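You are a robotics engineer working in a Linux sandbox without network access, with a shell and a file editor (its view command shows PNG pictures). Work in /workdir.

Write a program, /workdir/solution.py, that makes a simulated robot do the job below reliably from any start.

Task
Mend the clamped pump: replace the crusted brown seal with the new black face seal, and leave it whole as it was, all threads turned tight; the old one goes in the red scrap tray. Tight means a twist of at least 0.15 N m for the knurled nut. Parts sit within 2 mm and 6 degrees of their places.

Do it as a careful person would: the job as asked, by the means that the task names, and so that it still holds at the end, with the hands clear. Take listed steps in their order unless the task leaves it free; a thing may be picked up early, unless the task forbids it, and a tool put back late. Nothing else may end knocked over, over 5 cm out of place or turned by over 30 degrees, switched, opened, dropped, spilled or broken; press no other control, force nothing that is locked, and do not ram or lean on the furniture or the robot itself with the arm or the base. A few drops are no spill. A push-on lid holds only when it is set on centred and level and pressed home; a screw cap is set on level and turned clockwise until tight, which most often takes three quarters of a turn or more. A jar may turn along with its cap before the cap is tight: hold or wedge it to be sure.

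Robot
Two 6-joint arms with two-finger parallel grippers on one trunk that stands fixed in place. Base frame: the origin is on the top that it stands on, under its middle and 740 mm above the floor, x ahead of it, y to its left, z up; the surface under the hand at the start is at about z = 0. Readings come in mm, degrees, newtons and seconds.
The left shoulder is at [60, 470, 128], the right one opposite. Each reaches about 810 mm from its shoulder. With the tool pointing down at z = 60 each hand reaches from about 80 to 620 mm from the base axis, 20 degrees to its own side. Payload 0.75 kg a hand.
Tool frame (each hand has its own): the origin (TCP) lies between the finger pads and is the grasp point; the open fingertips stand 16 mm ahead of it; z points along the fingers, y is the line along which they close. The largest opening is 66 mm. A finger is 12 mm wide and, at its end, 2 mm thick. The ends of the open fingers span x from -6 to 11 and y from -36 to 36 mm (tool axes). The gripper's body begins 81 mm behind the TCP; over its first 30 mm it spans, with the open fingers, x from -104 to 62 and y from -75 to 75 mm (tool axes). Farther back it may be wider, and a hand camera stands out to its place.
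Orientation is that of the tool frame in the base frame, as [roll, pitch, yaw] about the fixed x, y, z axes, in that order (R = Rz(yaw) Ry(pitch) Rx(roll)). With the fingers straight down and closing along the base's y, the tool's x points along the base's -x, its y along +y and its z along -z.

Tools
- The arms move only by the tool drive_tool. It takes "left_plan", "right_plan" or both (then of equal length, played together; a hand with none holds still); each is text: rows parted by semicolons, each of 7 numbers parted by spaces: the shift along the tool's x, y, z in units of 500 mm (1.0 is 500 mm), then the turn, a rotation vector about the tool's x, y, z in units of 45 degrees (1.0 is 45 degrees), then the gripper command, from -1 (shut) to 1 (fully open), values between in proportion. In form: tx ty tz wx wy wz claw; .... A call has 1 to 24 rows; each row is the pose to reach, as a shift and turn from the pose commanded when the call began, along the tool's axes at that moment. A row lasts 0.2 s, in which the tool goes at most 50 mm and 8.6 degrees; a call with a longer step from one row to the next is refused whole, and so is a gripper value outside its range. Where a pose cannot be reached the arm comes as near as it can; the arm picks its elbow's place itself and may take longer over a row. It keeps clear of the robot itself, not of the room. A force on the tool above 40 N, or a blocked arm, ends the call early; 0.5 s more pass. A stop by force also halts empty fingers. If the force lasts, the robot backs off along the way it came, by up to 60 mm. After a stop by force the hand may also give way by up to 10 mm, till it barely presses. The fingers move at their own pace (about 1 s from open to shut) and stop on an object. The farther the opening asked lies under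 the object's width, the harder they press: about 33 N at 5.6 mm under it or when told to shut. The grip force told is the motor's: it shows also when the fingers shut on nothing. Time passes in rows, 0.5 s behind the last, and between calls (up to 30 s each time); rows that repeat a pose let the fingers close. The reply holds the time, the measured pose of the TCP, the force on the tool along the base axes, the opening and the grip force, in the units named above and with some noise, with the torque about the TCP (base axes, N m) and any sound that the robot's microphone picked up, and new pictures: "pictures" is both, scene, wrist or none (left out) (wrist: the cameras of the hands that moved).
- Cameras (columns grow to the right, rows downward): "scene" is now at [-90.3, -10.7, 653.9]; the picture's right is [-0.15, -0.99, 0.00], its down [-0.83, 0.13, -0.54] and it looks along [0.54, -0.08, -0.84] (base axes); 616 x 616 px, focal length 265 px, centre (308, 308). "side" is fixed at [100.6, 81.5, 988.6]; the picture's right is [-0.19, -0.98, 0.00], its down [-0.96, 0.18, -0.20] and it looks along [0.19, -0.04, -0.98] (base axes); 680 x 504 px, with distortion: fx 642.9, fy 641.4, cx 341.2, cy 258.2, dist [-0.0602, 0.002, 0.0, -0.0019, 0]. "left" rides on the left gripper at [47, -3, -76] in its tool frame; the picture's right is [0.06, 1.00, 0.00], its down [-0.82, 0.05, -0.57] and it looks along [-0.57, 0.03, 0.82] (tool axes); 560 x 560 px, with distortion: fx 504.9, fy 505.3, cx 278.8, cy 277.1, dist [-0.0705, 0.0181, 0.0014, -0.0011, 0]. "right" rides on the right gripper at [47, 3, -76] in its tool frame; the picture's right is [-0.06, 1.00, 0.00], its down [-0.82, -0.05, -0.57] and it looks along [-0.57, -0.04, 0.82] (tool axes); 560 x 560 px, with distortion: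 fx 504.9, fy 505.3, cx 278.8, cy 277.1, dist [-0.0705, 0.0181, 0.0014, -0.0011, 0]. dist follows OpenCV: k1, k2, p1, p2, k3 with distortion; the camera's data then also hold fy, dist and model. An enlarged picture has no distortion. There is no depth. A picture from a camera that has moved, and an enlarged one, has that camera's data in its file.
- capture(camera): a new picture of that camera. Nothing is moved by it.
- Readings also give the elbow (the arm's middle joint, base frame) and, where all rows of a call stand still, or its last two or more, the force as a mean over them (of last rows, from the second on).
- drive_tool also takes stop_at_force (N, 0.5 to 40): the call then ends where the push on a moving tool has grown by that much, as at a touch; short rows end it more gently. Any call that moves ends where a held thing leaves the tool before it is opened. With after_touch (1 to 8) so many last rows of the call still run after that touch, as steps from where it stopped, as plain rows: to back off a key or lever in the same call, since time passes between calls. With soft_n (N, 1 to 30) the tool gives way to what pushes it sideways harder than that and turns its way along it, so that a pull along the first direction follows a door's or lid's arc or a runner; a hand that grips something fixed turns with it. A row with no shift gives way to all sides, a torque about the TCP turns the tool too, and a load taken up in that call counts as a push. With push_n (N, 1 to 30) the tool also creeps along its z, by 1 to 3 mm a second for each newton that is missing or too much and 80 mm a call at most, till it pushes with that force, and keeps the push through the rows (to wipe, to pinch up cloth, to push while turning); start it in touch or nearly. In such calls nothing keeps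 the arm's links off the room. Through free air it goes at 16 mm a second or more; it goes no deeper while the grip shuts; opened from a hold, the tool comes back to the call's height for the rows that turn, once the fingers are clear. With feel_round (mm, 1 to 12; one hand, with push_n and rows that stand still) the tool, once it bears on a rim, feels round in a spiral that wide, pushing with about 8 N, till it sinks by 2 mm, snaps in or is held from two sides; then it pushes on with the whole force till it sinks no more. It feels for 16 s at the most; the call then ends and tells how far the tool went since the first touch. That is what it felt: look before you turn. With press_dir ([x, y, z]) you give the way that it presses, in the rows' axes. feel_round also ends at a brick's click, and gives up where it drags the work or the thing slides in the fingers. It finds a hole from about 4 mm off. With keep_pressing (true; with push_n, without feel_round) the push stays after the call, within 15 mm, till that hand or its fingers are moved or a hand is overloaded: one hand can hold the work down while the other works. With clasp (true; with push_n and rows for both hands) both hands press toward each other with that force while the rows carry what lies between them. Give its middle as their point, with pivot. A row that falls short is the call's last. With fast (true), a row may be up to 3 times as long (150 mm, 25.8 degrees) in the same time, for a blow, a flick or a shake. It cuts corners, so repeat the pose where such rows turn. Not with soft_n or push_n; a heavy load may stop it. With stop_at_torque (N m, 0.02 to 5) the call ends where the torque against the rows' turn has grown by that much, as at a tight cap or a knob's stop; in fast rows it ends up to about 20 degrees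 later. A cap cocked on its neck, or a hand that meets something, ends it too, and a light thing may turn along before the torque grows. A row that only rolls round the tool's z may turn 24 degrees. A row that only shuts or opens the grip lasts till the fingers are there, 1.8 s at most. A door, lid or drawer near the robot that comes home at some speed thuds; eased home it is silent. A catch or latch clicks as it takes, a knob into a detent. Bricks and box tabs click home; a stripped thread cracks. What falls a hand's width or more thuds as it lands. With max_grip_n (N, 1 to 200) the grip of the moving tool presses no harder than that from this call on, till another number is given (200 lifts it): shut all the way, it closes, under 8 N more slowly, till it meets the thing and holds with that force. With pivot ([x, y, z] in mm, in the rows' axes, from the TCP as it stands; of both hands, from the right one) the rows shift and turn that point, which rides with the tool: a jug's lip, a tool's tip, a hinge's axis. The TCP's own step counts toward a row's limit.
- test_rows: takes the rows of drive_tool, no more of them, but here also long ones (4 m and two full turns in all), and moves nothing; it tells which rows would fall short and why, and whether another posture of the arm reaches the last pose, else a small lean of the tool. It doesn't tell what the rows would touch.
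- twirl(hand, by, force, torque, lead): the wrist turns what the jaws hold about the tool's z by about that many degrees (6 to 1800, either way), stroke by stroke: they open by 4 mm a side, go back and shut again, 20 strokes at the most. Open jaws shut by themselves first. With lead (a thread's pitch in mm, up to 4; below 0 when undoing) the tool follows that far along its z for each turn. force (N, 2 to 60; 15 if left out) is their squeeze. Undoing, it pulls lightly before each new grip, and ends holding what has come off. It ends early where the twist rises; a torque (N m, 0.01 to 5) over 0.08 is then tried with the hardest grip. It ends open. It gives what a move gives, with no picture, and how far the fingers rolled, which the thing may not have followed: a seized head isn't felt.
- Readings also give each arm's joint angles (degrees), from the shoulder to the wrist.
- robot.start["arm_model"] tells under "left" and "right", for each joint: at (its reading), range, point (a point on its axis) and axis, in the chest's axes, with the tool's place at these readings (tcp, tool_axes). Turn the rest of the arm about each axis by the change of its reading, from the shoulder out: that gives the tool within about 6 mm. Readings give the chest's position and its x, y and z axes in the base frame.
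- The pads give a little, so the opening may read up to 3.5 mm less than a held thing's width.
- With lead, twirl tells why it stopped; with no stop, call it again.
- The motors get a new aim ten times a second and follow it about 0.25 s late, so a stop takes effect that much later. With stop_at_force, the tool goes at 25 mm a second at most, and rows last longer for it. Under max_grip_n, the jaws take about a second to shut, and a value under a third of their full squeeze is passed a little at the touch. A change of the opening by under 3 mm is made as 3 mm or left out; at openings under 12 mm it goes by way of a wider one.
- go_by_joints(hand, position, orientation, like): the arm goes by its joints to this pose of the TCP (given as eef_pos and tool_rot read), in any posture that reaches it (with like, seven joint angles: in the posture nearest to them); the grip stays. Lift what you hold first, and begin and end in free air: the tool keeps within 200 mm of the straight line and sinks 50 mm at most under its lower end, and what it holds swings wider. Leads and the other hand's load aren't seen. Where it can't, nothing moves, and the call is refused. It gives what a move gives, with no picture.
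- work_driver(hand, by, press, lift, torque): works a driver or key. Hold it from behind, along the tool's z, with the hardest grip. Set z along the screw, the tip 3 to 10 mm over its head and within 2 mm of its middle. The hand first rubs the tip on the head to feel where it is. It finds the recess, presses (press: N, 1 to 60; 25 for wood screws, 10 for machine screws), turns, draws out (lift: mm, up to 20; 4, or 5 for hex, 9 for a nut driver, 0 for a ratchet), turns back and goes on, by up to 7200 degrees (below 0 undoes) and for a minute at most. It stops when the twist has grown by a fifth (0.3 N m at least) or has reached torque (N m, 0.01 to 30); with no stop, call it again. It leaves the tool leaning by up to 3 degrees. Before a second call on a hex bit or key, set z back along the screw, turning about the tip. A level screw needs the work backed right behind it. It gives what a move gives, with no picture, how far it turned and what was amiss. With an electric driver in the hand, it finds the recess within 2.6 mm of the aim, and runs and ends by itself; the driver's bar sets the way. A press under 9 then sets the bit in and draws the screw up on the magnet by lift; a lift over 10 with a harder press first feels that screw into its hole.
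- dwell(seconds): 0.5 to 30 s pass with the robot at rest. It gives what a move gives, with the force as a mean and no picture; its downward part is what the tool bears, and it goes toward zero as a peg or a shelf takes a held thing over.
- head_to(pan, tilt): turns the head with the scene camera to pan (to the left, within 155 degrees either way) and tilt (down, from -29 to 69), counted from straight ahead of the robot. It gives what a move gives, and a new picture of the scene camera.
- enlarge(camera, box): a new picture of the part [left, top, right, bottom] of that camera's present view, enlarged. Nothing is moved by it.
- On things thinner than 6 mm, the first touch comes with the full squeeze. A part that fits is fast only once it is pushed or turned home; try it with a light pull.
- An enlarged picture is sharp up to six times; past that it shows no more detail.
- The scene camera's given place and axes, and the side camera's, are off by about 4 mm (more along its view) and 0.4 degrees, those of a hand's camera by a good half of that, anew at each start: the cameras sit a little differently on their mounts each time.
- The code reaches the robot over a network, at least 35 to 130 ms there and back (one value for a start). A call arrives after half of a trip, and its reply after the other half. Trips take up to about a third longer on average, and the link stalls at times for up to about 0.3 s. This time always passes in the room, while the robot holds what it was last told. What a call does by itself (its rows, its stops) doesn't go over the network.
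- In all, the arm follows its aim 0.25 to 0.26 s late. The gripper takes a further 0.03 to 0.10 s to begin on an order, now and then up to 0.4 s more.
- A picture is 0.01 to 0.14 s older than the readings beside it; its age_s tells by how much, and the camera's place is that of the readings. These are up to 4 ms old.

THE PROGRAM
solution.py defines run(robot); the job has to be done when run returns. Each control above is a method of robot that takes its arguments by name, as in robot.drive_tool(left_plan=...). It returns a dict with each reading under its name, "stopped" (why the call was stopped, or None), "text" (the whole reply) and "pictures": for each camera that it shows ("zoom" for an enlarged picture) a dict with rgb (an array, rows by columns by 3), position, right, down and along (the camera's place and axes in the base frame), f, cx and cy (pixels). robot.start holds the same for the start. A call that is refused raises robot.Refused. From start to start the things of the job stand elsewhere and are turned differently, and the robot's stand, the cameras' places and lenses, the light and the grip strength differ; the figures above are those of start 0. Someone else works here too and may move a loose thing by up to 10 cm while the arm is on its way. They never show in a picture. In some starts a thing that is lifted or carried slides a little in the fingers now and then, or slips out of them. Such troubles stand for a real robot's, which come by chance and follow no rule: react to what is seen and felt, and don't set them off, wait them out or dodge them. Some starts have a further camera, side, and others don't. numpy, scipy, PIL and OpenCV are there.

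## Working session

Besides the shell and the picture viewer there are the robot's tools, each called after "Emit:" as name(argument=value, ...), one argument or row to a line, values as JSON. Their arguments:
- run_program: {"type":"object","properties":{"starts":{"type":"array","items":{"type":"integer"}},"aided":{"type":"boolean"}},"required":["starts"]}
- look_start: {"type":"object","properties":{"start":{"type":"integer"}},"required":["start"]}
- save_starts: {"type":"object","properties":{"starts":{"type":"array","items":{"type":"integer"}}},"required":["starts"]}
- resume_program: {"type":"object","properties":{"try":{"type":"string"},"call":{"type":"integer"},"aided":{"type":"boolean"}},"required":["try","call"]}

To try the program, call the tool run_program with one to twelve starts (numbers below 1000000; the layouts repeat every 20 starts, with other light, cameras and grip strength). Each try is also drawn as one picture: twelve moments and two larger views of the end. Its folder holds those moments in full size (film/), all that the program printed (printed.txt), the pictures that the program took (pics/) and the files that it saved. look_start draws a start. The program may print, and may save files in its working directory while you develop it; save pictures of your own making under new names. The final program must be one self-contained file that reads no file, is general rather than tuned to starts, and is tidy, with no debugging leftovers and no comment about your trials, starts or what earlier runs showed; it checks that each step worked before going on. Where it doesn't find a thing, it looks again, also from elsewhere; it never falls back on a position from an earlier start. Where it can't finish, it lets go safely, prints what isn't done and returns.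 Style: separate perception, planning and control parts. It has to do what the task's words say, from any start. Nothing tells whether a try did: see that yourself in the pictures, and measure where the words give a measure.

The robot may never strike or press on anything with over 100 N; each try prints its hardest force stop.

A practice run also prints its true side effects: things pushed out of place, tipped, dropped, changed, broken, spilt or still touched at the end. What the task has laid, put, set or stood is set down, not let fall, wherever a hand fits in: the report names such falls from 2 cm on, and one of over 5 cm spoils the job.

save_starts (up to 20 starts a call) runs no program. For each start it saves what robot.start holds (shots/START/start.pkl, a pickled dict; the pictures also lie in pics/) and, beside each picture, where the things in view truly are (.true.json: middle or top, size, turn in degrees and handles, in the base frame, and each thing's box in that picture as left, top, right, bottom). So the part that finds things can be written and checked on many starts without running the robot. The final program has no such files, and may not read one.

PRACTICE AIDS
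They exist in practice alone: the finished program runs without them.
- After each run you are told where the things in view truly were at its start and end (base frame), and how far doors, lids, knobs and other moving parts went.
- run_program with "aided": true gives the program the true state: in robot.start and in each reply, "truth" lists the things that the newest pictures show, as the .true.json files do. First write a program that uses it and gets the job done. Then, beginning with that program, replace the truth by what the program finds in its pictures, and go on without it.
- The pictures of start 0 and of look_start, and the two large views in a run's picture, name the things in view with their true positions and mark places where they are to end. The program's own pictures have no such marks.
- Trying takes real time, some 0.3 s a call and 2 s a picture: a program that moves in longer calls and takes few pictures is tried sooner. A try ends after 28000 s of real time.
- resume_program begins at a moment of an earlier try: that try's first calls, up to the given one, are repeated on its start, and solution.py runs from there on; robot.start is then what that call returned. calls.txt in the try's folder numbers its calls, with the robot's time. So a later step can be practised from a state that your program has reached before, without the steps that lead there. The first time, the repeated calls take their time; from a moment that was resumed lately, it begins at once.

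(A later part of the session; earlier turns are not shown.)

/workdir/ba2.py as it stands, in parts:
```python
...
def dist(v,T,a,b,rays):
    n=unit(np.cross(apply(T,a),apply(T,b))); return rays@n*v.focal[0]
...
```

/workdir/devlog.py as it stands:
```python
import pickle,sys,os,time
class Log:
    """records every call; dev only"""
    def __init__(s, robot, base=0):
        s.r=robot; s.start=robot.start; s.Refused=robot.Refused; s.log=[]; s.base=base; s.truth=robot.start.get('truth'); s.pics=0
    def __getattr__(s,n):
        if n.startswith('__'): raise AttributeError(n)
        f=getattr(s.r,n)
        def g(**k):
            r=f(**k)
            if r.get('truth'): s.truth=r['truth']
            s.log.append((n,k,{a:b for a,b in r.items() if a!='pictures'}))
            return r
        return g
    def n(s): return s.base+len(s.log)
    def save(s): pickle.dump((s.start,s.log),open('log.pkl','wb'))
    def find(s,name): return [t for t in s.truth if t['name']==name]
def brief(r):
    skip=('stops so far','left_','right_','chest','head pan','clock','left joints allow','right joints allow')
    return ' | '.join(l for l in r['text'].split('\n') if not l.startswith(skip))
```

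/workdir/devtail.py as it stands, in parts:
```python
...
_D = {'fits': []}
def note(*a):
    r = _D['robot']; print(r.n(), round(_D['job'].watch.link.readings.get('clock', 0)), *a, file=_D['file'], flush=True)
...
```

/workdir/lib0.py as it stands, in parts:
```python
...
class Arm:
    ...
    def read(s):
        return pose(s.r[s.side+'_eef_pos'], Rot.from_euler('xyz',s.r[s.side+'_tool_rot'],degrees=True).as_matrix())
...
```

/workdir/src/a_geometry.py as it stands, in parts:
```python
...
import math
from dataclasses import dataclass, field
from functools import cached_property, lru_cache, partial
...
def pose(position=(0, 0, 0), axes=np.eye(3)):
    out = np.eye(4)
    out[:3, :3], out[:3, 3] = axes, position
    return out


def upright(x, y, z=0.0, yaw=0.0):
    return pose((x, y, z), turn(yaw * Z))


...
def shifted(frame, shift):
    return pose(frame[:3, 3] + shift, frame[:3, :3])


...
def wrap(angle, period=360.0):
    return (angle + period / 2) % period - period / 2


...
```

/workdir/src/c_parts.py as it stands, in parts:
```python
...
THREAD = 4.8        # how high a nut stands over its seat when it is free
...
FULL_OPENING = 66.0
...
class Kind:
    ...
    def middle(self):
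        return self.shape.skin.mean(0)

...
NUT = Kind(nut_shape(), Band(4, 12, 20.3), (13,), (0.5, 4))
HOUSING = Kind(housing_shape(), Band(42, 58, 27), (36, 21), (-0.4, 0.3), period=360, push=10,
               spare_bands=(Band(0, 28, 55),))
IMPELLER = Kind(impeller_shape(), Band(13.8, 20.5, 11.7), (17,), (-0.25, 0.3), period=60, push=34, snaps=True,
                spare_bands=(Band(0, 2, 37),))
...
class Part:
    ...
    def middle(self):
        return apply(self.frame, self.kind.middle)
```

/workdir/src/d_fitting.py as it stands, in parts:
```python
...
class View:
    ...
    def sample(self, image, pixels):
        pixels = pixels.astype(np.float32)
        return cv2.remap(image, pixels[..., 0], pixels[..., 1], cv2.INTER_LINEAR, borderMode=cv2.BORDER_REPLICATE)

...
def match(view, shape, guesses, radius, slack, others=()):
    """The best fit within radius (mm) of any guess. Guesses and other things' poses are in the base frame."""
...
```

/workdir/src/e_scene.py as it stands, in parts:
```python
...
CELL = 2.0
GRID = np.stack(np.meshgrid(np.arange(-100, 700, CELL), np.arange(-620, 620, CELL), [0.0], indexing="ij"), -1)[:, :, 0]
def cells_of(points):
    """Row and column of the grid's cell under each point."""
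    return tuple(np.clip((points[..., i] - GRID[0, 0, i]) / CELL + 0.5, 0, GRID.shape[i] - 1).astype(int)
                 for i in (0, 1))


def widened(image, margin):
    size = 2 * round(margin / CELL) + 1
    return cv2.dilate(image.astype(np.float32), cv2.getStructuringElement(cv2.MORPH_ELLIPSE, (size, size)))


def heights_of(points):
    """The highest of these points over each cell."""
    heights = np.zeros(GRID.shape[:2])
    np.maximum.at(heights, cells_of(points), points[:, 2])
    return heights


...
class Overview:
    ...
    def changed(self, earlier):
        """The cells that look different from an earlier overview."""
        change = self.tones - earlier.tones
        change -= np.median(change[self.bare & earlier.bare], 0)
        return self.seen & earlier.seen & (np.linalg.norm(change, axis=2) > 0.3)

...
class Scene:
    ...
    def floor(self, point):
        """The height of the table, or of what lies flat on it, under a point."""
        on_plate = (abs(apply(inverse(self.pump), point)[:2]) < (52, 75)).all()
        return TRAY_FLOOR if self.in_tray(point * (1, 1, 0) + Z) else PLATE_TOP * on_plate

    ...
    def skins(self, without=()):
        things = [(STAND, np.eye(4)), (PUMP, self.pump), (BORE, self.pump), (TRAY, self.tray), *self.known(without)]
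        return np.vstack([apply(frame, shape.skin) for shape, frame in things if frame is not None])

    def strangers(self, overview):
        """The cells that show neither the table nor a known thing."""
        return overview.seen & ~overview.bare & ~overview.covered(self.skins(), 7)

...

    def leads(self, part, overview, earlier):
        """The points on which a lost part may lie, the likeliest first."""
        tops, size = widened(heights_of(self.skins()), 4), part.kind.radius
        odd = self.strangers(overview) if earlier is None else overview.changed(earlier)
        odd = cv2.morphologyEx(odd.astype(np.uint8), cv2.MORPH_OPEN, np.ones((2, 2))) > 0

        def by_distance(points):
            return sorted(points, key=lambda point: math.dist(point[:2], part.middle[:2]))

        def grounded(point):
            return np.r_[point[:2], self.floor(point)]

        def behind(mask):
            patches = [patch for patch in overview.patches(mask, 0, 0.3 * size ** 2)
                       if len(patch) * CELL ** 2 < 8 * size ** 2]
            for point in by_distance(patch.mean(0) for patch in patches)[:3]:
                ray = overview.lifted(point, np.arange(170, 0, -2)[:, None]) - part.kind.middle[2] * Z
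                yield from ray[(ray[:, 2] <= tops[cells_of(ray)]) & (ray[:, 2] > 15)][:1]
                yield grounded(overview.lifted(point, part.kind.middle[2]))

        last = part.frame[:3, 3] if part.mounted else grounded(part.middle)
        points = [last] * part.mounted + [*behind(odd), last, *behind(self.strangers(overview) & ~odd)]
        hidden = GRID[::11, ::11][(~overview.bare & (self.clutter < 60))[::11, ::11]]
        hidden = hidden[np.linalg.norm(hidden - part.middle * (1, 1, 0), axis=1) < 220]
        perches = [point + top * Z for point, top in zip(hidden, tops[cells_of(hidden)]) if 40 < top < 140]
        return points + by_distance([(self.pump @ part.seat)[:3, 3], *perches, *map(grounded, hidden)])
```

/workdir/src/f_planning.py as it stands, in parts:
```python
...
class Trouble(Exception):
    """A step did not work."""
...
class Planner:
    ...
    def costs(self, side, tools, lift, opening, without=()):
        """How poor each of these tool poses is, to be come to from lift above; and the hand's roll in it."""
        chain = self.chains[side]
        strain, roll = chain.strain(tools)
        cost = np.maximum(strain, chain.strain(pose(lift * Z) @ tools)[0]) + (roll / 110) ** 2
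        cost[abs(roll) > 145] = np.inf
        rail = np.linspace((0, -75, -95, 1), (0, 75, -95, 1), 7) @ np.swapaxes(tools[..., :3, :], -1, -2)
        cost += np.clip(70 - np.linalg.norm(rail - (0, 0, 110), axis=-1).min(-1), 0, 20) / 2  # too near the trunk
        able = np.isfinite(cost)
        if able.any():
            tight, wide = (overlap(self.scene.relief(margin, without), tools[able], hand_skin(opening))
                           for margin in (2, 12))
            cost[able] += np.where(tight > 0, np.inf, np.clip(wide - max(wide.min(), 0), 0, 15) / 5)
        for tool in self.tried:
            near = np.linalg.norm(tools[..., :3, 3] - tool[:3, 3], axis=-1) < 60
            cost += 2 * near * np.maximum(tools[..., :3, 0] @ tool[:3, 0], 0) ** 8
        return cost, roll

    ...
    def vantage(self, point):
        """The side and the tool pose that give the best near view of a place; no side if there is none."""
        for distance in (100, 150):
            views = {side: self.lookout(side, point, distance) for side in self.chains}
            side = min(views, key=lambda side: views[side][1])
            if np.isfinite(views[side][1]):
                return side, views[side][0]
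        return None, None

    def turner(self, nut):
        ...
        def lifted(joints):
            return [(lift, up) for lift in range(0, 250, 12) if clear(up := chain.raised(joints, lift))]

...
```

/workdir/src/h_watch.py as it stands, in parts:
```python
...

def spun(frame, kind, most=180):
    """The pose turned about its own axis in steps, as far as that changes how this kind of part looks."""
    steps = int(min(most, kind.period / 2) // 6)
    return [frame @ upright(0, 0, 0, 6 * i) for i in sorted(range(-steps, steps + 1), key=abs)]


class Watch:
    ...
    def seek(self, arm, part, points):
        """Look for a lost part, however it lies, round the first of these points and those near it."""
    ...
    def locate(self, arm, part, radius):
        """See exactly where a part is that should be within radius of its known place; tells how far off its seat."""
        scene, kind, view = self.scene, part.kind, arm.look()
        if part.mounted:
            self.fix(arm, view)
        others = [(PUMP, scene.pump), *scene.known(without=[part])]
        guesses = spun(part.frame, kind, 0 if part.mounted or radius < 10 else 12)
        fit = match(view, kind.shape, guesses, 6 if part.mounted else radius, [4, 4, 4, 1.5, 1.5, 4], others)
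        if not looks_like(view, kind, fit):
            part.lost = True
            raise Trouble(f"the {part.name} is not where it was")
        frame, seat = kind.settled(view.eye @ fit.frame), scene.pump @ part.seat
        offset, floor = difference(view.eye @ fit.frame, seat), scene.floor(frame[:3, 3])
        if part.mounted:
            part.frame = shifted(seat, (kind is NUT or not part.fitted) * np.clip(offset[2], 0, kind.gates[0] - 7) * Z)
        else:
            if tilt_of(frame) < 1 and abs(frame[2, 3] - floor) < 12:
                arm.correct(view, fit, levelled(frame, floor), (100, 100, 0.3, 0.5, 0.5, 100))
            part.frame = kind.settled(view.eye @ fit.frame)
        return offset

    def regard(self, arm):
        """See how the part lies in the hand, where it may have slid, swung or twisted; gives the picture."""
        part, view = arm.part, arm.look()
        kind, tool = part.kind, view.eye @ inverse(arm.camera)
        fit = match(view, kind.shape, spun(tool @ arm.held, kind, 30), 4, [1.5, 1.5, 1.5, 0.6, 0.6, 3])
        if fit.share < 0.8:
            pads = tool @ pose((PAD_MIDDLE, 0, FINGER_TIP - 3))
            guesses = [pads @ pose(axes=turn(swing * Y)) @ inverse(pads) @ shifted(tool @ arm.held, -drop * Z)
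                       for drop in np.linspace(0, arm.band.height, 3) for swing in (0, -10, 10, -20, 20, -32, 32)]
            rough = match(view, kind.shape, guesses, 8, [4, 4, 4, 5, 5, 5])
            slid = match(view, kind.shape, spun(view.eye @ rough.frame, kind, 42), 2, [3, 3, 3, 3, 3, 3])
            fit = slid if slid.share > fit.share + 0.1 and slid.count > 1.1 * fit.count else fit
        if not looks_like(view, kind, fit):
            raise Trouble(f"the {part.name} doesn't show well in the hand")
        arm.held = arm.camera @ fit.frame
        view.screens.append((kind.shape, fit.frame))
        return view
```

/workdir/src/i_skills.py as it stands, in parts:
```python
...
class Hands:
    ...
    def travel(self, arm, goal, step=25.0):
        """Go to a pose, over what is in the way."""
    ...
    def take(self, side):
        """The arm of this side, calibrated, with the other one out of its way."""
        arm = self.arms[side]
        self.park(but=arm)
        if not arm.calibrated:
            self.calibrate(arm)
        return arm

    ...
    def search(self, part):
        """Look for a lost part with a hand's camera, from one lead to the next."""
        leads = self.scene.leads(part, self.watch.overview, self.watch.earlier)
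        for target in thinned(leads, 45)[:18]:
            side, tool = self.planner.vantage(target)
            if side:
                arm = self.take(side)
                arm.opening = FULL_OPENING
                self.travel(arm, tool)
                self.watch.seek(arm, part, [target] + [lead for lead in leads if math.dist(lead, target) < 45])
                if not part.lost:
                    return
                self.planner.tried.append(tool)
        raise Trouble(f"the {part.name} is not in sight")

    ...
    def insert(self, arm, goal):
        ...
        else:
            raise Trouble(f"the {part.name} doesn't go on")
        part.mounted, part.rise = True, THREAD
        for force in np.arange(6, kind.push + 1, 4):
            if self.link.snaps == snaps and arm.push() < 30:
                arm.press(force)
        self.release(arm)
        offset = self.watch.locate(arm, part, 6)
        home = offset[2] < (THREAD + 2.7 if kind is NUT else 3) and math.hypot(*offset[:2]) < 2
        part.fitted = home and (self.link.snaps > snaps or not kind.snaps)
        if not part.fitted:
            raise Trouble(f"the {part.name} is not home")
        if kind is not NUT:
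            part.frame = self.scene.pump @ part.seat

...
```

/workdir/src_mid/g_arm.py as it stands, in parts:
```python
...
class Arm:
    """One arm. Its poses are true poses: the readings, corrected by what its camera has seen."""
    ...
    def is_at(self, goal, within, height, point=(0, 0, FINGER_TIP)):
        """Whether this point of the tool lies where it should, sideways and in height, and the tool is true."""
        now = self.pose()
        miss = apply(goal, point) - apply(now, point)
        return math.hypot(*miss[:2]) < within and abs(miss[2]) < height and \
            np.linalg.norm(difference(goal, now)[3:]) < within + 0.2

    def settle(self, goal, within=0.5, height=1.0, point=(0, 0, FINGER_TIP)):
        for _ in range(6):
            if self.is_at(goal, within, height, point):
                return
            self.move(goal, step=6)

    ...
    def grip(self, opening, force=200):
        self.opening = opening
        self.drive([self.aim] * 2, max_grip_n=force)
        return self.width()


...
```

View /workdir/v/m.jpg

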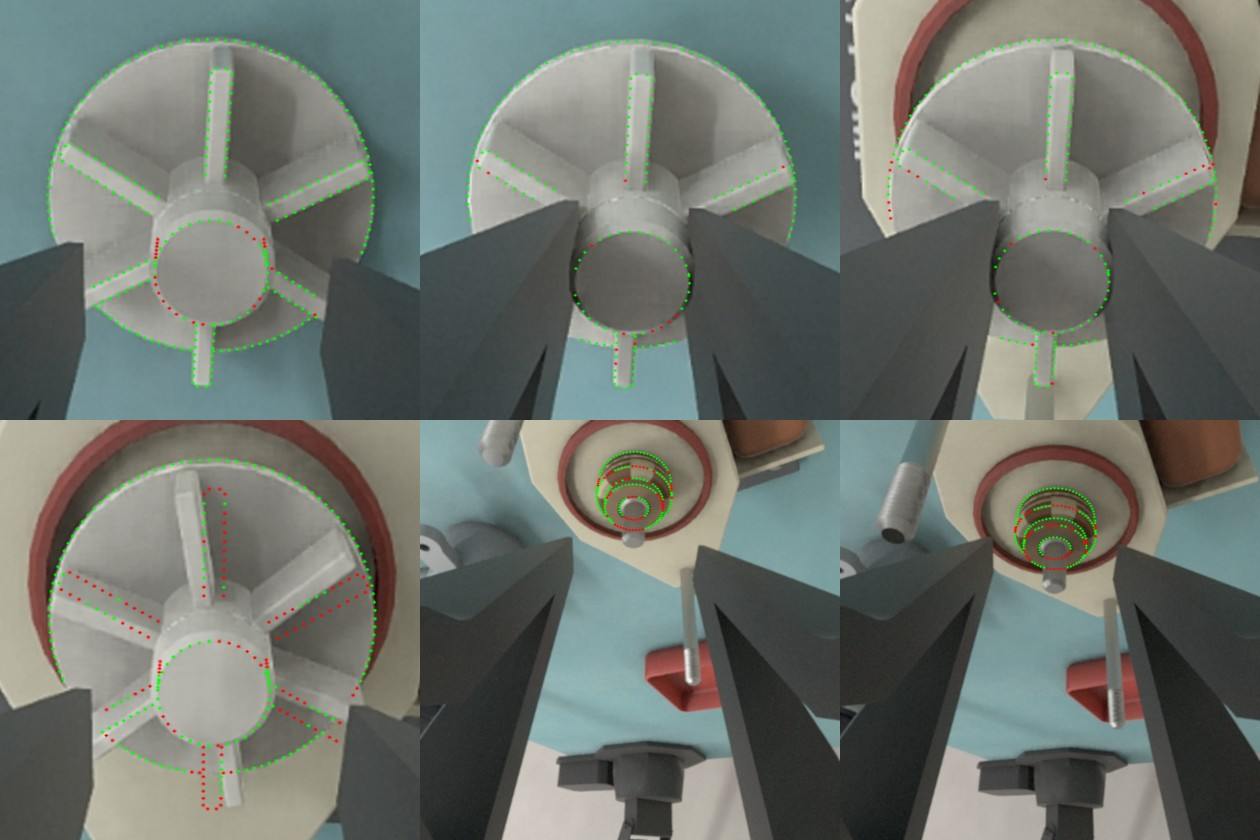

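```bash
cd /workdir && python3 - <<'EOF'
def sub(f,a,b,n=1):
    s=open(f).read(); assert s.count(a)>=1,(f,a); open(f,'w').write(s.replace(a,b) if n==0 else s.replace(a,b,n))
sub('src/h_watch.py','''        guesses = spun(part.frame, kind, 0 if part.mounted or radius < 10 else 12)
        fit = match(view, kind.shape, guesses, 6 if part.mounted else radius, [4, 4, 4, 1.5, 1.5, 4], others)
''','''        fit = match(view, kind.shape, spun(part.frame, kind), 6 if part.mounted else radius,
                    [4, 4, 4, 1.5, 1.5, 4], others)
''')
sub('src/h_watch.py','''def spun(frame, kind, most=180):
    """The pose turned about its own axis in steps, as far as that changes how this kind of part looks."""
    steps = int(min(most, kind.period / 2) // 6)
''','''def spun(frame, kind):
    """The pose turned a little about its own axis in steps, if that changes how this kind of part looks."""
    steps = int(min(42, kind.period / 2 - 1) / 6)
''')
sub('src/h_watch.py','spun(tool @ arm.held, kind, 30)','spun(tool @ arm.held, kind)')
sub('src/h_watch.py','spun(view.eye @ rough.frame, kind, 42)','spun(view.eye @ rough.frame, kind)')
sub('src/h_watch.py','''            part.frame = shifted(seat, (kind is NUT or not part.fitted) * np.clip(offset[2], 0, kind.gates[0] - 7) * Z)
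''','''            height = np.clip(offset[2], 0, kind.gates[0] - 7) if kind is NUT or not part.fitted else 0
            part.frame = seat @ upright(0, 0, height, offset[5])
''')
sub('src/i_skills.py','''        home = offset[2] < (THREAD + 2.7 if kind is NUT else 3) and math.hypot(*offset[:2]) < 2
        part.fitted = home and (self.link.snaps > snaps or not kind.snaps)
''','''        part.fitted = (offset[2] < (THREAD + 2.7 if kind is NUT else 3) and math.hypot(*offset[:2]) < 2
                       and (not kind.period or abs(wrap(offset[5], kind.period)) < 4)
                       and (not kind.snaps or self.link.snaps > snaps))
''')
sub('src/i_skills.py','''            side, tool = self.planner.vantage(target)
            if side:
                arm = self.take(side)
                arm.opening = FULL_OPENING
                self.travel(arm, tool)
                self.watch.seek(arm, part, [target] + [lead for lead in leads if math.dist(lead, target) < 45])
                if not part.lost:
                    return
                self.planner.tried.append(tool)
        raise''','''            with suppress(Trouble):
                side, tool = self.planner.vantage(target)
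                self.planner.tried.append(tool)
                arm = self.take(side)
                arm.opening = FULL_OPENING
                self.travel(arm, tool)
                self.watch.seek(arm, part, [target] + [lead for lead in leads if math.dist(lead, target) < 45])
            if not part.lost:
                return
        raise''')
sub('src/a_geometry.py','from dataclasses','from contextlib import suppress\nfrom dataclasses')
sub('src/f_planning.py','''a place; no side if there is none."""''','''a place."""''')
sub('src/f_planning.py','''        return None, None
''','''        raise Trouble(f"no hand gets a view of {point.round()}")
''')
sub('src/f_planning.py','''axis=-1) < 60
''','''axis=-1) < 55
''')
sub('src/g_arm.py','''        for _ in range(6):
            if self.is_at(goal, within, height, point):
''','''        for slack in np.linspace(1, 1.75, 6):
            if self.is_at(goal, slack * within, slack * height, point):
''')
s=open('src/e_scene.py').read()
i=s.index('    def leads(self')
s=s[:i]+'''    def leads(self, part, overview, earlier):
        """The points on which a lost part may lie, the likeliest first."""
        tops, size = widened(heights_of(self.skins()), 4), part.kind.radius
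        odd = self.strangers(overview) if earlier is None else overview.changed(earlier)
        odd = cv2.morphologyEx(odd.astype(np.uint8), cv2.MORPH_OPEN, np.ones((2, 2))) > 0

        def within(reach, points):
            points = [point for point in points if math.dist(point[:2], part.middle[:2]) < reach]
            return sorted(points, key=lambda point: math.dist(point[:2], part.middle[:2]))

        def grounded(point):
            return np.r_[point[:2], self.floor(point)]

        def behind(mask):
            patches = overview.patches(mask, 0, 0.3 * size ** 2)
            for point in within(400, [patch.mean(0) for patch in patches if len(patch) * CELL ** 2 < 8 * size ** 2])[:3]:
                ray = overview.lifted(point, np.arange(170, 0, -2)[:, None]) - part.kind.middle[2] * Z
                yield from ray[(ray[:, 2] <= tops[cells_of(ray)]) & (ray[:, 2] > 15)][:1]
                yield grounded(overview.lifted(point, part.kind.middle[2]))

        seat = (self.pump @ part.seat)[:3, 3]
        hidden = GRID[::11, ::11][(~overview.bare & (self.clutter < 60))[::11, ::11]]
        perches = [point + top * Z for point, top in zip(hidden, tops[cells_of(hidden)]) if 40 < top < 140]
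        return [*within(15 * (earlier is not None), [seat]), *behind(odd), grounded(part.middle),
                *behind(self.strangers(overview) & ~odd), *within(250, [seat, *perches, *map(grounded, hidden)])]


'''
open('src/e_scene.py','w').write(s)
EOF
cat > devextra.py <<'EOF'
import random
_follow = Arm.follow
_inj = {}
def _f(arm, path, learn=True):
    if 'plan' not in _inj:
        rnd = _inj['rnd'] = random.Random(str(_D['robot'].start['left_eef_pos']) + str(_D['robot'].start['right_force']))
        keys = [('left nut', 1), ('right nut', 1), ('housing', 1), ('impeller', 1), ('old seal', 1), ('new seal', 1), ('impeller', 2), ('housing', 2), ('left nut', 2), ('right nut', 2)]
        _inj['plan'] = {k: rnd.choice([0.0, 0.25, 0.4, 0.55, 0.7, 1.0]) for k in rnd.sample(keys, 2)}; _inj['n'] = {}
        note('INJECT', _inj['plan'])
    stack = [f.name for f in traceback.extract_stack(limit=8)]
    if arm.part and 'travel' in stack and ('set_down' in stack or 'insert' in stack):
        name = arm.part.name
        key = (name, 2 if 'insert' in stack and name != 'new seal' else 1)
        if key in _inj['plan']:
            k = int(len(path) * _inj['plan'].pop(key))
            if k: _follow(arm, path[:k], False)
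            note('DROP', name, (arm.pose() @ arm.held)[:3, 3]); print('  injected drop', name, (arm.pose() @ arm.held)[:3, 3].round())
            arm.grip(arm.band.width + 6); arm.grip(0)
            raise Trouble('injected')
    return _follow(arm, path, learn)
Arm.follow = _f
EOF
./build.sh dev; cd src; python3 -c "
from j_job import *
print([len(spun(np.eye(4),k)) for k in (NUT,HOUSING,IMPELLER)])"
```

```text
2073 solution.py
[1, 15, 9]
```

Emit:
run_program(
  starts=[64,71,73,74,75,76,77,78,79,80,81,82],
  aided=true,
)

```text
start 64: the program ran to its end; ended at 1246 s after 747 calls; force stops 0; side effects: none; picture: runs/027_start64/film.png
truly, at the start (base frame, mm): black face seal middle [323.0, 94.0, 6.0], turned -141.0 degrees; pump housing middle [272.0, -50.0, 105.0], turned -90.0 degrees; pump impeller middle [285.0, -50.0, 96.0], turned -90.0 degrees; knurled nut middle [285.0, -4.0, 118.0], turned -90.0 degrees; knurled nut middle [285.0, -96.0, 118.0], turned -90.0 degrees; scrap top [225.0, -330.0, 4.0], turned -90.0 degrees; leaflet middle [536.0, -167.0, 133.0], turned -94.0 degrees; red scrap tray middle [225.0, -330.0, 14.0], turned -90.0 degrees
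truly, at the end (base frame, mm): black face seal middle [285.0, -50.0, 80.0], turned -156.0 degrees; pump housing middle [272.0, -50.0, 105.0], turned -90.0 degrees; pump impeller middle [285.0, -50.0, 96.0], turned -89.0 degrees; knurled nut middle [285.0, -4.0, 118.0], turned -166.0 degrees; knurled nut middle [285.0, -96.0, 118.0], turned -118.0 degrees; crusted brown seal middle [225.0, -328.0, 10.0], turned -105.0 degrees; scrap top [225.0, -330.0, 4.0], turned -90.0 degrees; red scrap tray middle [225.0, -330.0, 14.0], turned -90.0 degrees; leaflet middle [536.0, -167.0, 133.0], turned -94.0 degrees; hose clip middle [575.0, 510.0, 6.0], turned -20.0 degrees; pipe elbow middle [615.0, 370.0, 24.0], turned -60.0 degrees
  injected drop impeller [ 209. -150.   46.]
  injected
  the impeller is not where it was
  injected drop right nut [ 322. -177.   46.]
  injected
The pump is mended.
real 1336 cpu 67 calls 747

start 71: the program ran to its end; ended at 1487 s after 869 calls; force stops 0; side effects: none; picture: runs/027_start71/film.png
truly, at the start (base frame, mm): black face seal middle [188.0, 148.0, 6.0], turned 140.0 degrees; pump housing middle [322.0, 50.0, 105.0], turned -90.0 degrees; pump impeller middle [335.0, 50.0, 96.0], turned -90.0 degrees; knurled nut middle [335.0, 96.0, 118.0], turned -90.0 degrees; knurled nut middle [335.0, 4.0, 118.0], turned -90.0 degrees; scrap top [275.0, -230.0, 4.0], turned -90.0 degrees; leaflet middle [511.0, -13.0, 133.0], turned -95.0 degrees; red scrap tray middle [275.0, -230.0, 14.0], turned -90.0 degrees
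truly, at the end (base frame, mm): black face seal middle [335.0, 50.0, 80.0], turned 154.0 degrees; pump housing middle [322.0, 50.0, 105.0], turned -90.0 degrees; pump impeller middle [335.0, 50.0, 96.0], turned -150.0 degrees; knurled nut middle [335.0, 96.0, 118.0], turned 167.0 degrees; knurled nut middle [335.0, 4.0, 118.0], turned -149.0 degrees; crusted brown seal middle [277.0, -230.0, 10.0], turned -121.0 degrees; scrap top [275.0, -230.0, 4.0], turned -90.0 degrees; red scrap tray middle [275.0, -230.0, 14.0], turned -90.0 degrees
  injected drop impeller [261. 179.  22.]
  injected
  the impeller is not home
  injected drop housing [322.  48. 153.]
  injected
The pump is mended.
real 1647 cpu 114 calls 869

start 73: the program ran to its end; ended at 1131 s after 710 calls; force stops 0; side effects: none; picture: runs/027_start73/film.png
truly, at the start (base frame, mm): black face seal middle [344.0, 166.0, 6.0], turned 64.0 degrees; pump housing middle [272.0, 50.0, 105.0], turned -90.0 degrees; pump impeller middle [285.0, 50.0, 96.0], turned -90.0 degrees; knurled nut middle [285.0, 96.0, 118.0], turned -90.0 degrees; knurled nut middle [285.0, 4.0, 118.0], turned -90.0 degrees; scrap top [225.0, -230.0, 4.0], turned -90.0 degrees; leaflet middle [509.0, 96.0, 133.0], turned -82.0 degrees; red scrap tray middle [225.0, -230.0, 14.0], turned -90.0 degrees
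truly, at the end (base frame, mm): black face seal middle [285.0, 50.0, 80.0], turned 80.0 degrees; pump housing middle [272.0, 50.0, 105.0], turned -91.0 degrees; pump impeller middle [285.0, 50.0, 96.0], turned -150.0 degrees; knurled nut middle [285.0, 96.0, 118.0], turned -63.0 degrees; knurled nut middle [285.0, 4.0, 119.0], turned 108.0 degrees; crusted brown seal middle [229.0, -228.0, 10.0], turned -106.0 degrees; scrap top [225.0, -230.0, 4.0], turned -90.0 degrees; red scrap tray middle [225.0, -230.0, 14.0], turned -90.0 degrees; parts bin middle [575.0, -510.0, 63.0], turned -93.0 degrees; leaflet middle [509.0, 96.0, 133.0], turned -82.0 degrees
  injected drop impeller [200. 159.  22.]
  injected
  injected drop left nut [299. 200.  15.]
  injected
  the left arm stopped: stopped in row 1 (left hand): the held thing left the tool; the commanded pose is now the measured one
The pump is mended.
real 1288 cpu 46 calls 710

start 74: the program ran to its end; ended at 781 s after 446 calls; force stops 0; side effects: none; picture: runs/027_start74/film.png
truly, at the start (base frame, mm): black face seal middle [109.0, 224.0, 6.0], turned -74.0 degrees; pump housing middle [122.0, 100.0, 105.0], turned -90.0 degrees; pump impeller middle [135.0, 100.0, 96.0], turned -90.0 degrees; knurled nut middle [135.0, 146.0, 118.0], turned -90.0 degrees; knurled nut middle [135.0, 54.0, 118.0], turned -90.0 degrees; scrap top [75.0, -180.0, 4.0], turned -90.0 degrees; pipe elbow middle [465.0, 520.0, 24.0], turned -60.0 degrees; parts bin middle [425.0, -460.0, 63.0], turned -93.0 degrees; hose clip middle [425.0, 660.0, 6.0], turned -20.0 degrees
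truly, at the end (base frame, mm): black face seal middle [135.0, 100.0, 80.0], turned 32.0 degrees; pump housing middle [234.0, 347.0, 31.0], turned -45.0 degrees; pump impeller middle [126.0, 113.0, 95.0], turned -116.0 degrees; knurled nut middle [82.0, 275.0, 6.0], turned -143.0 degrees; knurled nut middle [145.0, -44.0, 6.0], turned 130.0 degrees; crusted brown seal middle [77.0, -177.0, 10.0], turned -74.0 degrees; scrap top [76.0, -180.0, 4.0], turned -90.0 degrees; parts bin middle [425.0, -460.0, 63.0], turned -93.0 degrees; pipe elbow middle [465.0, 520.0, 24.0], turned -60.0 degrees; red scrap tray middle [76.0, -180.0, 14.0], turned -90.0 degrees; leaflet middle [326.0, 25.0, 133.0], turned -85.0 degrees; hose clip middle [425.0, 660.0, 6.0], turned -20.0 degrees
  injected drop right nut [130.  57. 160.]
  injected
  the left arm stopped: stopped in row 9 (left hand): the held thing left the tool; the commanded pose is now the measured one
  the left arm stopped: stopped in row 9 (left hand): the held thing left the tool; the commanded pose is now the measured one
  the impeller is not where it was
  the impeller is not where it was
  there is no way to carry the impeller
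  there is no way to carry the impeller
  there is no way to carry the impeller
  there is no way to carry the impeller
Could not put on the impeller: it didn't work in several tries.
Not done: put on the impeller; put on the housing; put on the left nut; run the left nut down; put on the right nut; turn the right nut snug; tighten the left nut; tighten the right nut; check the pump and the tray.
real 887 cpu 73 calls 446

start 75: the program ran to its end; ended at 1455 s after 850 calls; force stops 0; side effects: none; picture: runs/027_start75/film.png
truly, at the start (base frame, mm): black face seal middle [104.0, 173.0, 6.0], turned -73.0 degrees; pump housing middle [272.0, 100.0, 105.0], turned -90.0 degrees; knurled nut middle [285.0, 146.0, 118.0], turned -90.0 degrees; knurled nut middle [285.0, 54.0, 118.0], turned -90.0 degrees; scrap top [225.0, -180.0, 4.0], turned -90.0 degrees; leaflet middle [463.0, 96.0, 133.0], turned -93.0 degrees; red scrap tray middle [225.0, -180.0, 14.0], turned -90.0 degrees
truly, at the end (base frame, mm): black face seal middle [285.0, 100.0, 80.0], turned -82.0 degrees; pump housing middle [272.0, 100.0, 105.0], turned -90.0 degrees; knurled nut middle [285.0, 146.0, 118.0], turned 177.0 degrees; knurled nut middle [285.0, 54.0, 118.0], turned -147.0 degrees; crusted brown seal middle [227.0, -183.0, 10.0], turned -90.0 degrees; scrap top [225.0, -180.0, 4.0], turned -90.0 degrees; red scrap tray middle [225.0, -180.0, 14.0], turned -90.0 degrees; leaflet middle [463.0, 96.0, 133.0], turned -93.0 degrees; parts bin middle [575.0, -460.0, 63.0], turned -93.0 degrees
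  injected drop new seal [206. 107.  87.]
  injected
  the new seal is not where it was
  the fingers don't get down to the new seal
  the new seal is not where it was
  the new seal is not where it was
  injected drop right nut [288.  50. 133.]
  injected
The pump is mended.
real 1532 cpu 73 calls 850

start 76: the program ran to its end; ended at 632 s after 349 calls; force stops 0; side effects: none; picture: runs/027_start76/film.png
truly, at the start (base frame, mm): black face seal middle [286.0, -15.0, 6.0], turned -123.0 degrees; pump housing middle [172.0, 0.0, 105.0], turned -90.0 degrees; pump impeller middle [185.0, 0.0, 96.0], turned -90.0 degrees; knurled nut middle [185.0, 46.0, 118.0], turned -90.0 degrees; knurled nut middle [185.0, -46.0, 118.0], turned -90.0 degrees; scrap top [125.0, -280.0, 4.0], turned -90.0 degrees; leaflet middle [459.0, 61.0, 133.0], turned -91.0 degrees; red scrap tray middle [125.0, -280.0, 14.0], turned -90.0 degrees
truly, at the end (base frame, mm): black face seal middle [185.0, 0.0, 80.0], turned -62.0 degrees; pump housing middle [113.0, 162.0, 31.0], turned -131.0 degrees; pump impeller middle [194.0, -13.0, 94.0], turned -99.0 degrees; knurled nut middle [258.0, 122.0, 6.0], turned -127.0 degrees; knurled nut middle [258.0, -118.0, 6.0], turned -147.0 degrees; crusted brown seal middle [127.0, -282.0, 10.0], turned -89.0 degrees; scrap top [125.0, -280.0, 4.0], turned -90.0 degrees; red scrap tray middle [125.0, -280.0, 14.0], turned -90.0 degrees; pipe elbow middle [515.0, 420.0, 24.0], turned -60.0 degrees; parts bin middle [475.0, -560.0, 63.0], turned -93.0 degrees; hose clip middle [475.0, 560.0, 6.0], turned -20.0 degrees; leaflet middle [459.0, 61.0, 133.0], turned -91.0 degrees
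  the housing doesn't show well in the hand
  injected drop impeller [187.  -2. 113.]
  injected
  there is no way to carry the impeller
  there is no way to carry the impeller
  there is no way to carry the impeller
  there is no way to carry the impeller
  there is no way to carry the impeller
Could not put on the impeller: it didn't work in several tries.
Not done: put on the impeller; put on the housing; put on the left nut; run the left nut down; put on the right nut; turn the right nut snug; tighten the left nut; tighten the right nut; check the pump and the tray.
real 744 cpu 82 calls 349

start 77: the program ran to its end; ended at 1095 s after 632 calls; force stops 0; side effects: none; picture: runs/027_start77/film.png
truly, at the start (base frame, mm): black face seal middle [348.0, 121.0, 6.0], turned 15.0 degrees; pump housing middle [222.0, 100.0, 105.0], turned -90.0 degrees; pump impeller middle [235.0, 100.0, 96.0], turned -90.0 degrees; knurled nut middle [235.0, 146.0, 118.0], turned -90.0 degrees; knurled nut middle [235.0, 54.0, 118.0], turned -90.0 degrees; scrap top [175.0, -180.0, 4.0], turned -90.0 degrees; red scrap tray middle [175.0, -180.0, 14.0], turned -90.0 degrees; leaflet middle [525.0, 94.0, 133.0], turned -93.0 degrees
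truly, at the end (base frame, mm): black face seal middle [235.0, 100.0, 80.0], turned -107.0 degrees; pump housing middle [222.0, 101.0, 106.0], turned -90.0 degrees; pump impeller middle [235.0, 100.0, 96.0], turned -90.0 degrees; knurled nut middle [235.0, 146.0, 118.0], turned -83.0 degrees; knurled nut middle [179.0, -23.0, 6.0], turned -153.0 degrees; crusted brown seal middle [176.0, -176.0, 10.0], turned -67.0 degrees; scrap top [175.0, -180.0, 4.0], turned -90.0 degrees; red scrap tray middle [175.0, -180.0, 14.0], turned -90.0 degrees; parts bin middle [525.0, -460.0, 63.0], turned -93.0 degrees; pipe elbow middle [565.0, 520.0, 24.0], turned -60.0 degrees; leaflet middle [526.0, 94.0, 133.0], turned -93.0 degrees
  the left arm stopped: stopped in row 7 (left hand): the held thing left the tool; the commanded pose is now the measured one
  injected drop new seal [296. 103.  91.]
  injected
  the new seal is not where it was
  injected drop left nut [284. 195.  82.]
  injected
  the left arm stopped: stopped in row 14 (left hand): the held thing left the tool; the commanded pose is now the measured one
  the left arm stopped: stopped in row 9 (left hand): the held thing left the tool; the commanded pose is now the measured one
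  the left arm stopped: stopped in row 14 (left hand): the held thing left the tool; the commanded pose is now the measured one
  the left arm stopped: stopped in row 13 (left hand): the held thing left the tool; the commanded pose is now the measured one
  the left arm stopped: stopped in row 14 (left hand): the held thing left the tool; the commanded pose is now the measured one
  the left arm stopped: stopped in row 13 (left hand): the held thing left the tool; the commanded pose is now the measured one
Could not run the left nut down: it didn't work in several tries.
Not done: run the left nut down; put on the right nut; turn the right nut snug; tighten the left nut; tighten the right nut; check the pump and the tray.
real 1136 cpu 47 calls 632

start 78: the program ran to its end; ended at 1290 s after 782 calls; force stops 0; side effects: none; picture: runs/027_start78/film.png
truly, at the start (base frame, mm): black face seal middle [218.0, 16.0, 6.0], turned -13.0 degrees; pump housing middle [122.0, -50.0, 105.0], turned -90.0 degrees; pump impeller middle [135.0, -50.0, 96.0], turned -90.0 degrees; knurled nut middle [135.0, -4.0, 118.0], turned -90.0 degrees; knurled nut middle [135.0, -96.0, 118.0], turned -90.0 degrees; scrap top [128.0, -195.0, 4.0], turned -86.0 degrees; hose clip middle [425.0, 510.0, 6.0], turned -20.0 degrees; pipe elbow middle [465.0, 370.0, 24.0], turned -60.0 degrees; parts bin middle [425.0, -610.0, 63.0], turned -93.0 degrees; red scrap tray middle [128.0, -195.0, 14.0], turned -86.0 degrees; leaflet middle [379.0, -15.0, 133.0], turned -95.0 degrees
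truly, at the end (base frame, mm): black face seal middle [135.0, -50.0, 80.0], turned -108.0 degrees; pump housing middle [122.0, -50.0, 105.0], turned -90.0 degrees; pump impeller middle [135.0, -50.0, 96.0], turned -150.0 degrees; knurled nut middle [135.0, -4.0, 118.0], turned 170.0 degrees; knurled nut middle [135.0, -96.0, 118.0], turned 112.0 degrees; crusted brown seal middle [128.0, -193.0, 10.0], turned -132.0 degrees; scrap top [128.0, -195.0, 4.0], turned -86.0 degrees; pipe elbow middle [465.0, 370.0, 24.0], turned -60.0 degrees; hose clip middle [425.0, 510.0, 6.0], turned -20.0 degrees; red scrap tray middle [128.0, -195.0, 14.0], turned -86.0 degrees; parts bin middle [425.0, -610.0, 63.0], turned -93.0 degrees; leaflet middle [379.0, -15.0, 133.0], turned -95.0 degrees
  injected drop left nut [136.  -6. 172.]
  injected
  the impeller doesn't go on
  injected drop left nut [171.  44.  86.]
  injected
The pump is mended.
real 1415 cpu 54 calls 782

start 79: the program ran to its end; ended at 861 s after 387 calls; force stops 1, the hardest at 43 N; side effects: none; picture: runs/027_start79/film.png
truly, at the start (base frame, mm): black face seal middle [91.0, 53.0, 6.0], turned -13.0 degrees; pump housing middle [172.0, 100.0, 105.0], turned -90.0 degrees; pump impeller middle [185.0, 100.0, 96.0], turned -90.0 degrees; knurled nut middle [185.0, 146.0, 118.0], turned -90.0 degrees; knurled nut middle [185.0, 54.0, 118.0], turned -90.0 degrees; scrap top [125.0, -180.0, 4.0], turned -90.0 degrees; parts bin middle [475.0, -460.0, 63.0], turned -93.0 degrees; leaflet middle [428.0, 68.0, 133.0], turned -86.0 degrees; pipe elbow middle [515.0, 520.0, 24.0], turned -60.0 degrees
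truly, at the end (base frame, mm): black face seal middle [92.0, 53.0, 6.0], turned -13.0 degrees; pump housing middle [115.0, 267.0, 31.0], turned -96.0 degrees; pump impeller middle [115.0, -35.0, 17.0], turned -86.0 degrees; knurled nut middle [214.0, 259.0, 6.0], turned -126.0 degrees; knurled nut middle [234.0, -21.0, 6.0], turned -131.0 degrees; crusted brown seal middle [185.0, 100.0, 80.0], turned -90.0 degrees; scrap top [125.0, -180.0, 4.0], turned -90.0 degrees; parts bin middle [475.0, -460.0, 63.0], turned -93.0 degrees; red scrap tray middle [125.0, -180.0, 14.0], turned -90.0 degrees; pipe elbow middle [515.0, 520.0, 24.0], turned -60.0 degrees; leaflet middle [428.0, 68.0, 133.0], turned -86.0 degrees; hose clip middle [475.0, 660.0, 6.0], turned -20.0 degrees
  injected drop housing [180. 117. 151.]
  injected
  injected drop impeller [130. 113.  93.]
  injected
  the left arm stopped: stopped in row 6 (left hand): the force on the tool passed its limit at 43 N (the readings are from after the stop); the commanded pose is now the measured one
  the impeller is not where it was
  there is no way to carry the impeller
  there is no way to carry the impeller
  there is no way to carry the impeller
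Could not take off the impeller: it didn't work in several tries.
Not done: take off the impeller; put the old seal in the scrap tray; put on the new seal; put on the impeller; put on the housing; put on the left nut; run the left nut down; put on the right nut; turn the right nut snug; tighten the left nut; tighten the right nut; check the pump and the tray.
real 1040 cpu 221 calls 387

start 80: the program ran to its end; ended at 1708 s after 834 calls; force stops 0; side effects: none; picture: runs/027_start80/film.png
truly, at the start (base frame, mm): black face seal middle [314.0, 114.0, 6.0], turned -96.0 degrees; pump housing middle [322.0, 0.0, 105.0], turned -90.0 degrees; pump impeller middle [335.0, 0.0, 96.0], turned -90.0 degrees; knurled nut middle [335.0, 46.0, 118.0], turned -90.0 degrees; knurled nut middle [335.0, -46.0, 118.0], turned -90.0 degrees; scrap top [297.0, -130.0, 4.0], turned 158.0 degrees; red scrap tray middle [297.0, -130.0, 14.0], turned 158.0 degrees; leaflet middle [580.0, 52.0, 133.0], turned -100.0 degrees
truly, at the end (base frame, mm): black face seal middle [335.0, 0.0, 80.0], turned -82.0 degrees; pump housing middle [322.0, 0.0, 105.0], turned -90.0 degrees; pump impeller middle [335.0, 0.0, 96.0], turned -91.0 degrees; knurled nut middle [335.0, 46.0, 118.0], turned -121.0 degrees; knurled nut middle [335.0, -46.0, 118.0], turned -134.0 degrees; crusted brown seal middle [295.0, -132.0, 10.0], turned -94.0 degrees; scrap top [298.0, -134.0, 4.0], turned 160.0 degrees; red scrap tray middle [298.0, -134.0, 14.0], turned 160.0 degrees
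  injected drop housing [340.   4. 186.]
  injected
  the fingers don't get down to the housing
  the housing is not where it was
  the fingers don't hold the housing as they should
  injected drop right nut [261. -27.  99.]
  injected
The pump is mended.
real 1980 cpu 346 calls 834

start 81: the program ran to its end; ended at 1389 s after 810 calls; force stops 0; side effects: none; picture: runs/027_start81/film.png
truly, at the start (base frame, mm): black face seal middle [212.0, 105.0, 6.0], turned -4.0 degrees; pump housing middle [322.0, -50.0, 105.0], turned -90.0 degrees; pump impeller middle [335.0, -50.0, 96.0], turned -90.0 degrees; knurled nut middle [335.0, -4.0, 118.0], turned -90.0 degrees; knurled nut middle [335.0, -96.0, 118.0], turned -90.0 degrees; scrap top [275.0, -330.0, 4.0], turned -90.0 degrees; red scrap tray middle [275.0, -330.0, 14.0], turned -90.0 degrees; leaflet middle [643.0, -59.0, 133.0], turned -98.0 degrees
truly, at the end (base frame, mm): black face seal middle [335.0, -50.0, 80.0], turned -14.0 degrees; pump housing middle [348.0, -50.0, 105.0], turned 90.0 degrees; pump impeller middle [335.0, -50.0, 96.0], turned -90.0 degrees; knurled nut middle [335.0, -4.0, 118.0], turned -172.0 degrees; knurled nut middle [335.0, -96.0, 118.0], turned -101.0 degrees; crusted brown seal middle [276.0, -326.0, 10.0], turned -120.0 degrees; scrap top [275.0, -330.0, 4.0], turned -90.0 degrees; red scrap tray middle [275.0, -330.0, 14.0], turned -90.0 degrees
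  injected drop right nut [324. -98. 157.]
  injected
  injected drop housing [326. -46. 188.]
  injected
The pump is mended.
real 1598 cpu 172 calls 810

start 82: the program ran to its end; ended at 1141 s after 723 calls; force stops 0; side effects: none; picture: runs/027_start82/film.png
truly, at the start (base frame, mm): black face seal middle [341.0, 260.0, 6.0], turned -65.0 degrees; pump housing middle [272.0, 100.0, 105.0], turned -90.0 degrees; pump impeller middle [285.0, 100.0, 96.0], turned -90.0 degrees; knurled nut middle [285.0, 146.0, 118.0], turned -90.0 degrees; knurled nut middle [285.0, 54.0, 118.0], turned -90.0 degrees; scrap top [225.0, -180.0, 4.0], turned -90.0 degrees; red scrap tray middle [225.0, -180.0, 14.0], turned -90.0 degrees; leaflet middle [536.0, -13.0, 133.0], turned -106.0 degrees
truly, at the end (base frame, mm): black face seal middle [285.0, 100.0, 80.0], turned -80.0 degrees; pump housing middle [272.0, 100.0, 105.0], turned -90.0 degrees; pump impeller middle [285.0, 100.0, 96.0], turned -90.0 degrees; knurled nut middle [285.0, 146.0, 118.0], turned -164.0 degrees; knurled nut middle [285.0, 54.0, 118.0], turned -49.0 degrees; crusted brown seal middle [225.0, -179.0, 10.0], turned -122.0 degrees; scrap top [225.0, -180.0, 4.0], turned -90.0 degrees; red scrap tray middle [225.0, -180.0, 14.0], turned -90.0 degrees; parts bin middle [575.0, -460.0, 63.0], turned -93.0 degrees
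  injected drop right nut [281.  39. 157.]
  injected
  injected drop right nut [269.   7. 109.]
  injected
The pump is mended.
real 1257 cpu 45 calls 723
```

```bash
cd /workdir; grep -A400 "STEP put_on \['left nut" runs/027_start77/notes.txt | grep -v "match_any\|fix \|  at " | cut -c1-150 | head -80; cat lg3.py
```

```text
438 756 STEP put_on ['left nut']
441 761  plan left nut left 0.0 final from [299.99 239.77  -0.2 ] to [236.15 148.38 112.  ] az -45 -60 tilt 0
443 766       locate nut 0.88 117 [-0.36  0.16 -0.65  0.56  0.11  0.09] 0
445 768       locate nut 0.82 109 [-0.31 -0.16  0.01  0.52  0.09  0.09] 0
451 776   grip 20.8 32.9 2
453 778       regard nut 0.98 104 [-0.04 -0.23 -0.14  0.17  0.14  0.02] 0
453 778   held left nut [ 2.56  0.01 20.38] tilt 0.3 w 20.8
454 781 DROP left nut [284.11 195.13  81.59]
456 784   grip 0.0 25.8 1
456 784 TROUBLE injected
463 794   seek left nut [286.58 196.32   0.  ] 7 found [284.96 194.11   6.21] tilt 0 mounted False
466 799  plan left nut left 3.4 final from [284.91 194.13   0.  ] to [236.15 148.38 112.  ] az 30 -75 tilt 16
468 804       locate nut 0.96 101 [-0.27  1.63  0.58  1.04 -1.96 -0.13] 0
470 806       locate nut 0.92 97 [ 0.06  0.12 -0.24  1.1  -1.51 -0.08] 0
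473 811   grip 20.5 33.4 -60
475 812       regard nut 0.86 82 [ 0.33 -0.05 -0.95  0.11 -0.35  0.03] 0
475 812   held left nut [-0.99  0.04 22.05] tilt 0.1 w 20.5
478 821       regard nut 0.92 87 [-0.12  0.13  0.57  0.37  0.28 -0.03] 0
478 821   held left nut [-0.67 -0.04 21.55] tilt 0.8 w 20.5
480 824       regard nut 0.93 88 [-0.08  0.15  0.11  0.51  0.24 -0.01] 0
480 824   held left nut [-0.49 -0.08 21.48] tilt 0.5 w 20.5
483 829   lower 5.2 [-0.2  -0.35  5.2  -0.17  0.06 -0.17] [0.4, -3.3, 7.6]
487 833       locate nut 0.95 105 [0.07 0.52 0.1  1.18 0.23 0.04] 0
487 833 STEP run_down []
489 836       locate nut 0.93 124 [-0.01  0.09 -0.3   1.48 -0.19  0.03] 0
491 838       locate nut 0.86 115 [-0.07 -0.43  1.84  0.75  0.   -0.1 ] 0
491 838   gauge 6.82
494 843   grip 19.7 17.7 -154
498 850   rise 5.13
500 854       locate nut 0.9 120 [-0.24 -0.06 -0.91  0.75  0.52  0.01] 0
500 854   gauge 5.09
502 857   grip 20.2 19.1 -154
506 864   rise 4.44
508 867       locate nut 0.84 112 [-0.11 -0.23 -0.44  0.42  0.25 -0.05] 0
508 867   gauge 4.65
510 870   grip 20.5 17.1 -155
514 878   rise 3.75
516 882       locate nut 0.89 119 [-0.12 -0.21 -0.83 -0.13 -0.07 -0.03] 0
516 882   gauge 3.82
519 886   grip 20.2 19.6 -155
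523 893   rise 3.07
525 897       locate nut 0.84 113 [-0.18 -0.33 -0.49  0.91  0.04  0.  ] 0
525 897   gauge 3.33
527 900   grip 20.2 19.2 -155
531 907   rise 2.38
533 910       locate nut 0.87 116 [-0.09 -0.12 -0.93  1.04  0.03 -0.04] 0
533 910   gauge 2.4
535 913   grip 20.5 18.9 -154
539 920   rise 1.69
541 924       locate nut 0.91 122 [-0.17 -0.09 -0.67  0.82 -0.18  0.14] 0
541 924   gauge 1.73
543 927   grip 20.5 17.9 -154
547 934   rise 1.01
549 937       locate nut 0.92 123 [-0.09 -0.23 -0.93  1.59  0.14  0.02] 0
549 937   gauge 0.8
551 940   grip 20.5 17.8 -154
553 946    TEXT drive_tool stopped in row 14 (left hand): the held thing left the tool; the commanded pose is now the measured one
554 946 TROUBLE the left arm stopped: stopped in row 14 (left hand): the held thing left the tool; the commanded pose is now the measured one
561 962       locate nut 0.96 129 [-0.06 -0.66 -0.67  1.01 -0.36 -0.03] 0
563 965       locate nut 0.84 112 [ 0.05 -1.56  1.88  0.91  0.45 -0.05] 0
563 965   gauge 2.02
566 970   grip 19.7 19.1 -154
568 974    TEXT drive_tool stopped in row 9 (left hand): the held thing left the tool; the commanded pose is now the measured one
569 974 TROUBLE the left arm stopped: stopped in row 9 (left hand): the held thing left the tool; the commanded pose is now the measured one
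575 985       locate nut 0.95 127 [-0.03 -0.7  -1.87  1.05 -0.11 -0.02] 0
577 987       locate nut 0.82 109 [ 0.1  -1.54  1.69  0.99  0.28 -0.07] 0
577 987   gauge 1.83
580 992   grip 21.1 19.1 -154
582 997    TEXT drive_tool stopped in row 14 (left hand): the held thing left the tool; the commanded pose is now the measured one
583 998 TROUBLE the left arm stopped: stopped in row 14 (left hand): the held thing left the tool; the commanded pose is now the measured one
590 1014       locate nut 0.97 130 [ 0.09 -0.87 -1.76  1.07 -0.19 -0.04] 0
592 1016       locate nut 0.83 111 [ 0.23 -1.62  1.65  0.34  0.12 -0.07] 0
592 1016   gauge 1.72
594 1020   grip 20.2 19.5 -155
596 1025    TEXT drive_tool stopped in row 13 (left hand): the held thing left the tool; the commanded pose is now the measured one
597 1026 TROUBLE the left arm stopped: stopped in row 13 (left hand): the held thing left the tool; the commanded pose is now the measured one
604 1040       locate nut 0.97 130 [ 0.03 -0.83 -1.73  0.99 -0.3   0.  ] 0
606 1043       locate nut 0.84 111 [ 0.11 -1.54  2.    1.45 -0.05 -0.09] 0
606 1043   gauge 2.0
611 1051   grip 20.0 17.2 -154
import sys; from dev import *
from g_arm import *
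from devlog import brief
d=glob.glob('runs/'+sys.argv[1]+'*')[0]; start,log=pickle.load(open(d+'/log.pkl','rb'))
for i in range(int(sys.argv[2]),min(len(log),int(sys.argv[3]))+1):
    n,k,r=log[i-1]
    side='left' if ('left_plan' in k or k.get('hand')=='left' or k.get('camera')=='left') else 'right'
    s=''
    if side+'_plan' in k:
        rows=np.array([[float(x) for x in row.split()] for row in k[side+'_plan'].split(';')]); s=f"{len(rows)}r {(rows[-1,:3]*500).round(1)}"
    if n in('capture','enlarge'):
        print(i,n[:3],[(t['centre'],t['yaw'],t['tilt']) for t in r.get('truth') or [] if t['name'] in ('knurled nut','pump housing') and t['centre'][2]>50]); continue
    if len(sys.argv)>4 and r[side+'_grasp_force']<5: continue
    print(i,n[:5],s,r[side+'_eef_pos'],'j6',r[side+'_joint angles'][-1],'F',r[side+'_force'],'T',r[side+'_wrist_torque'][2],'w',r[side+'_gripper_width'],brief(r)[:50])
```

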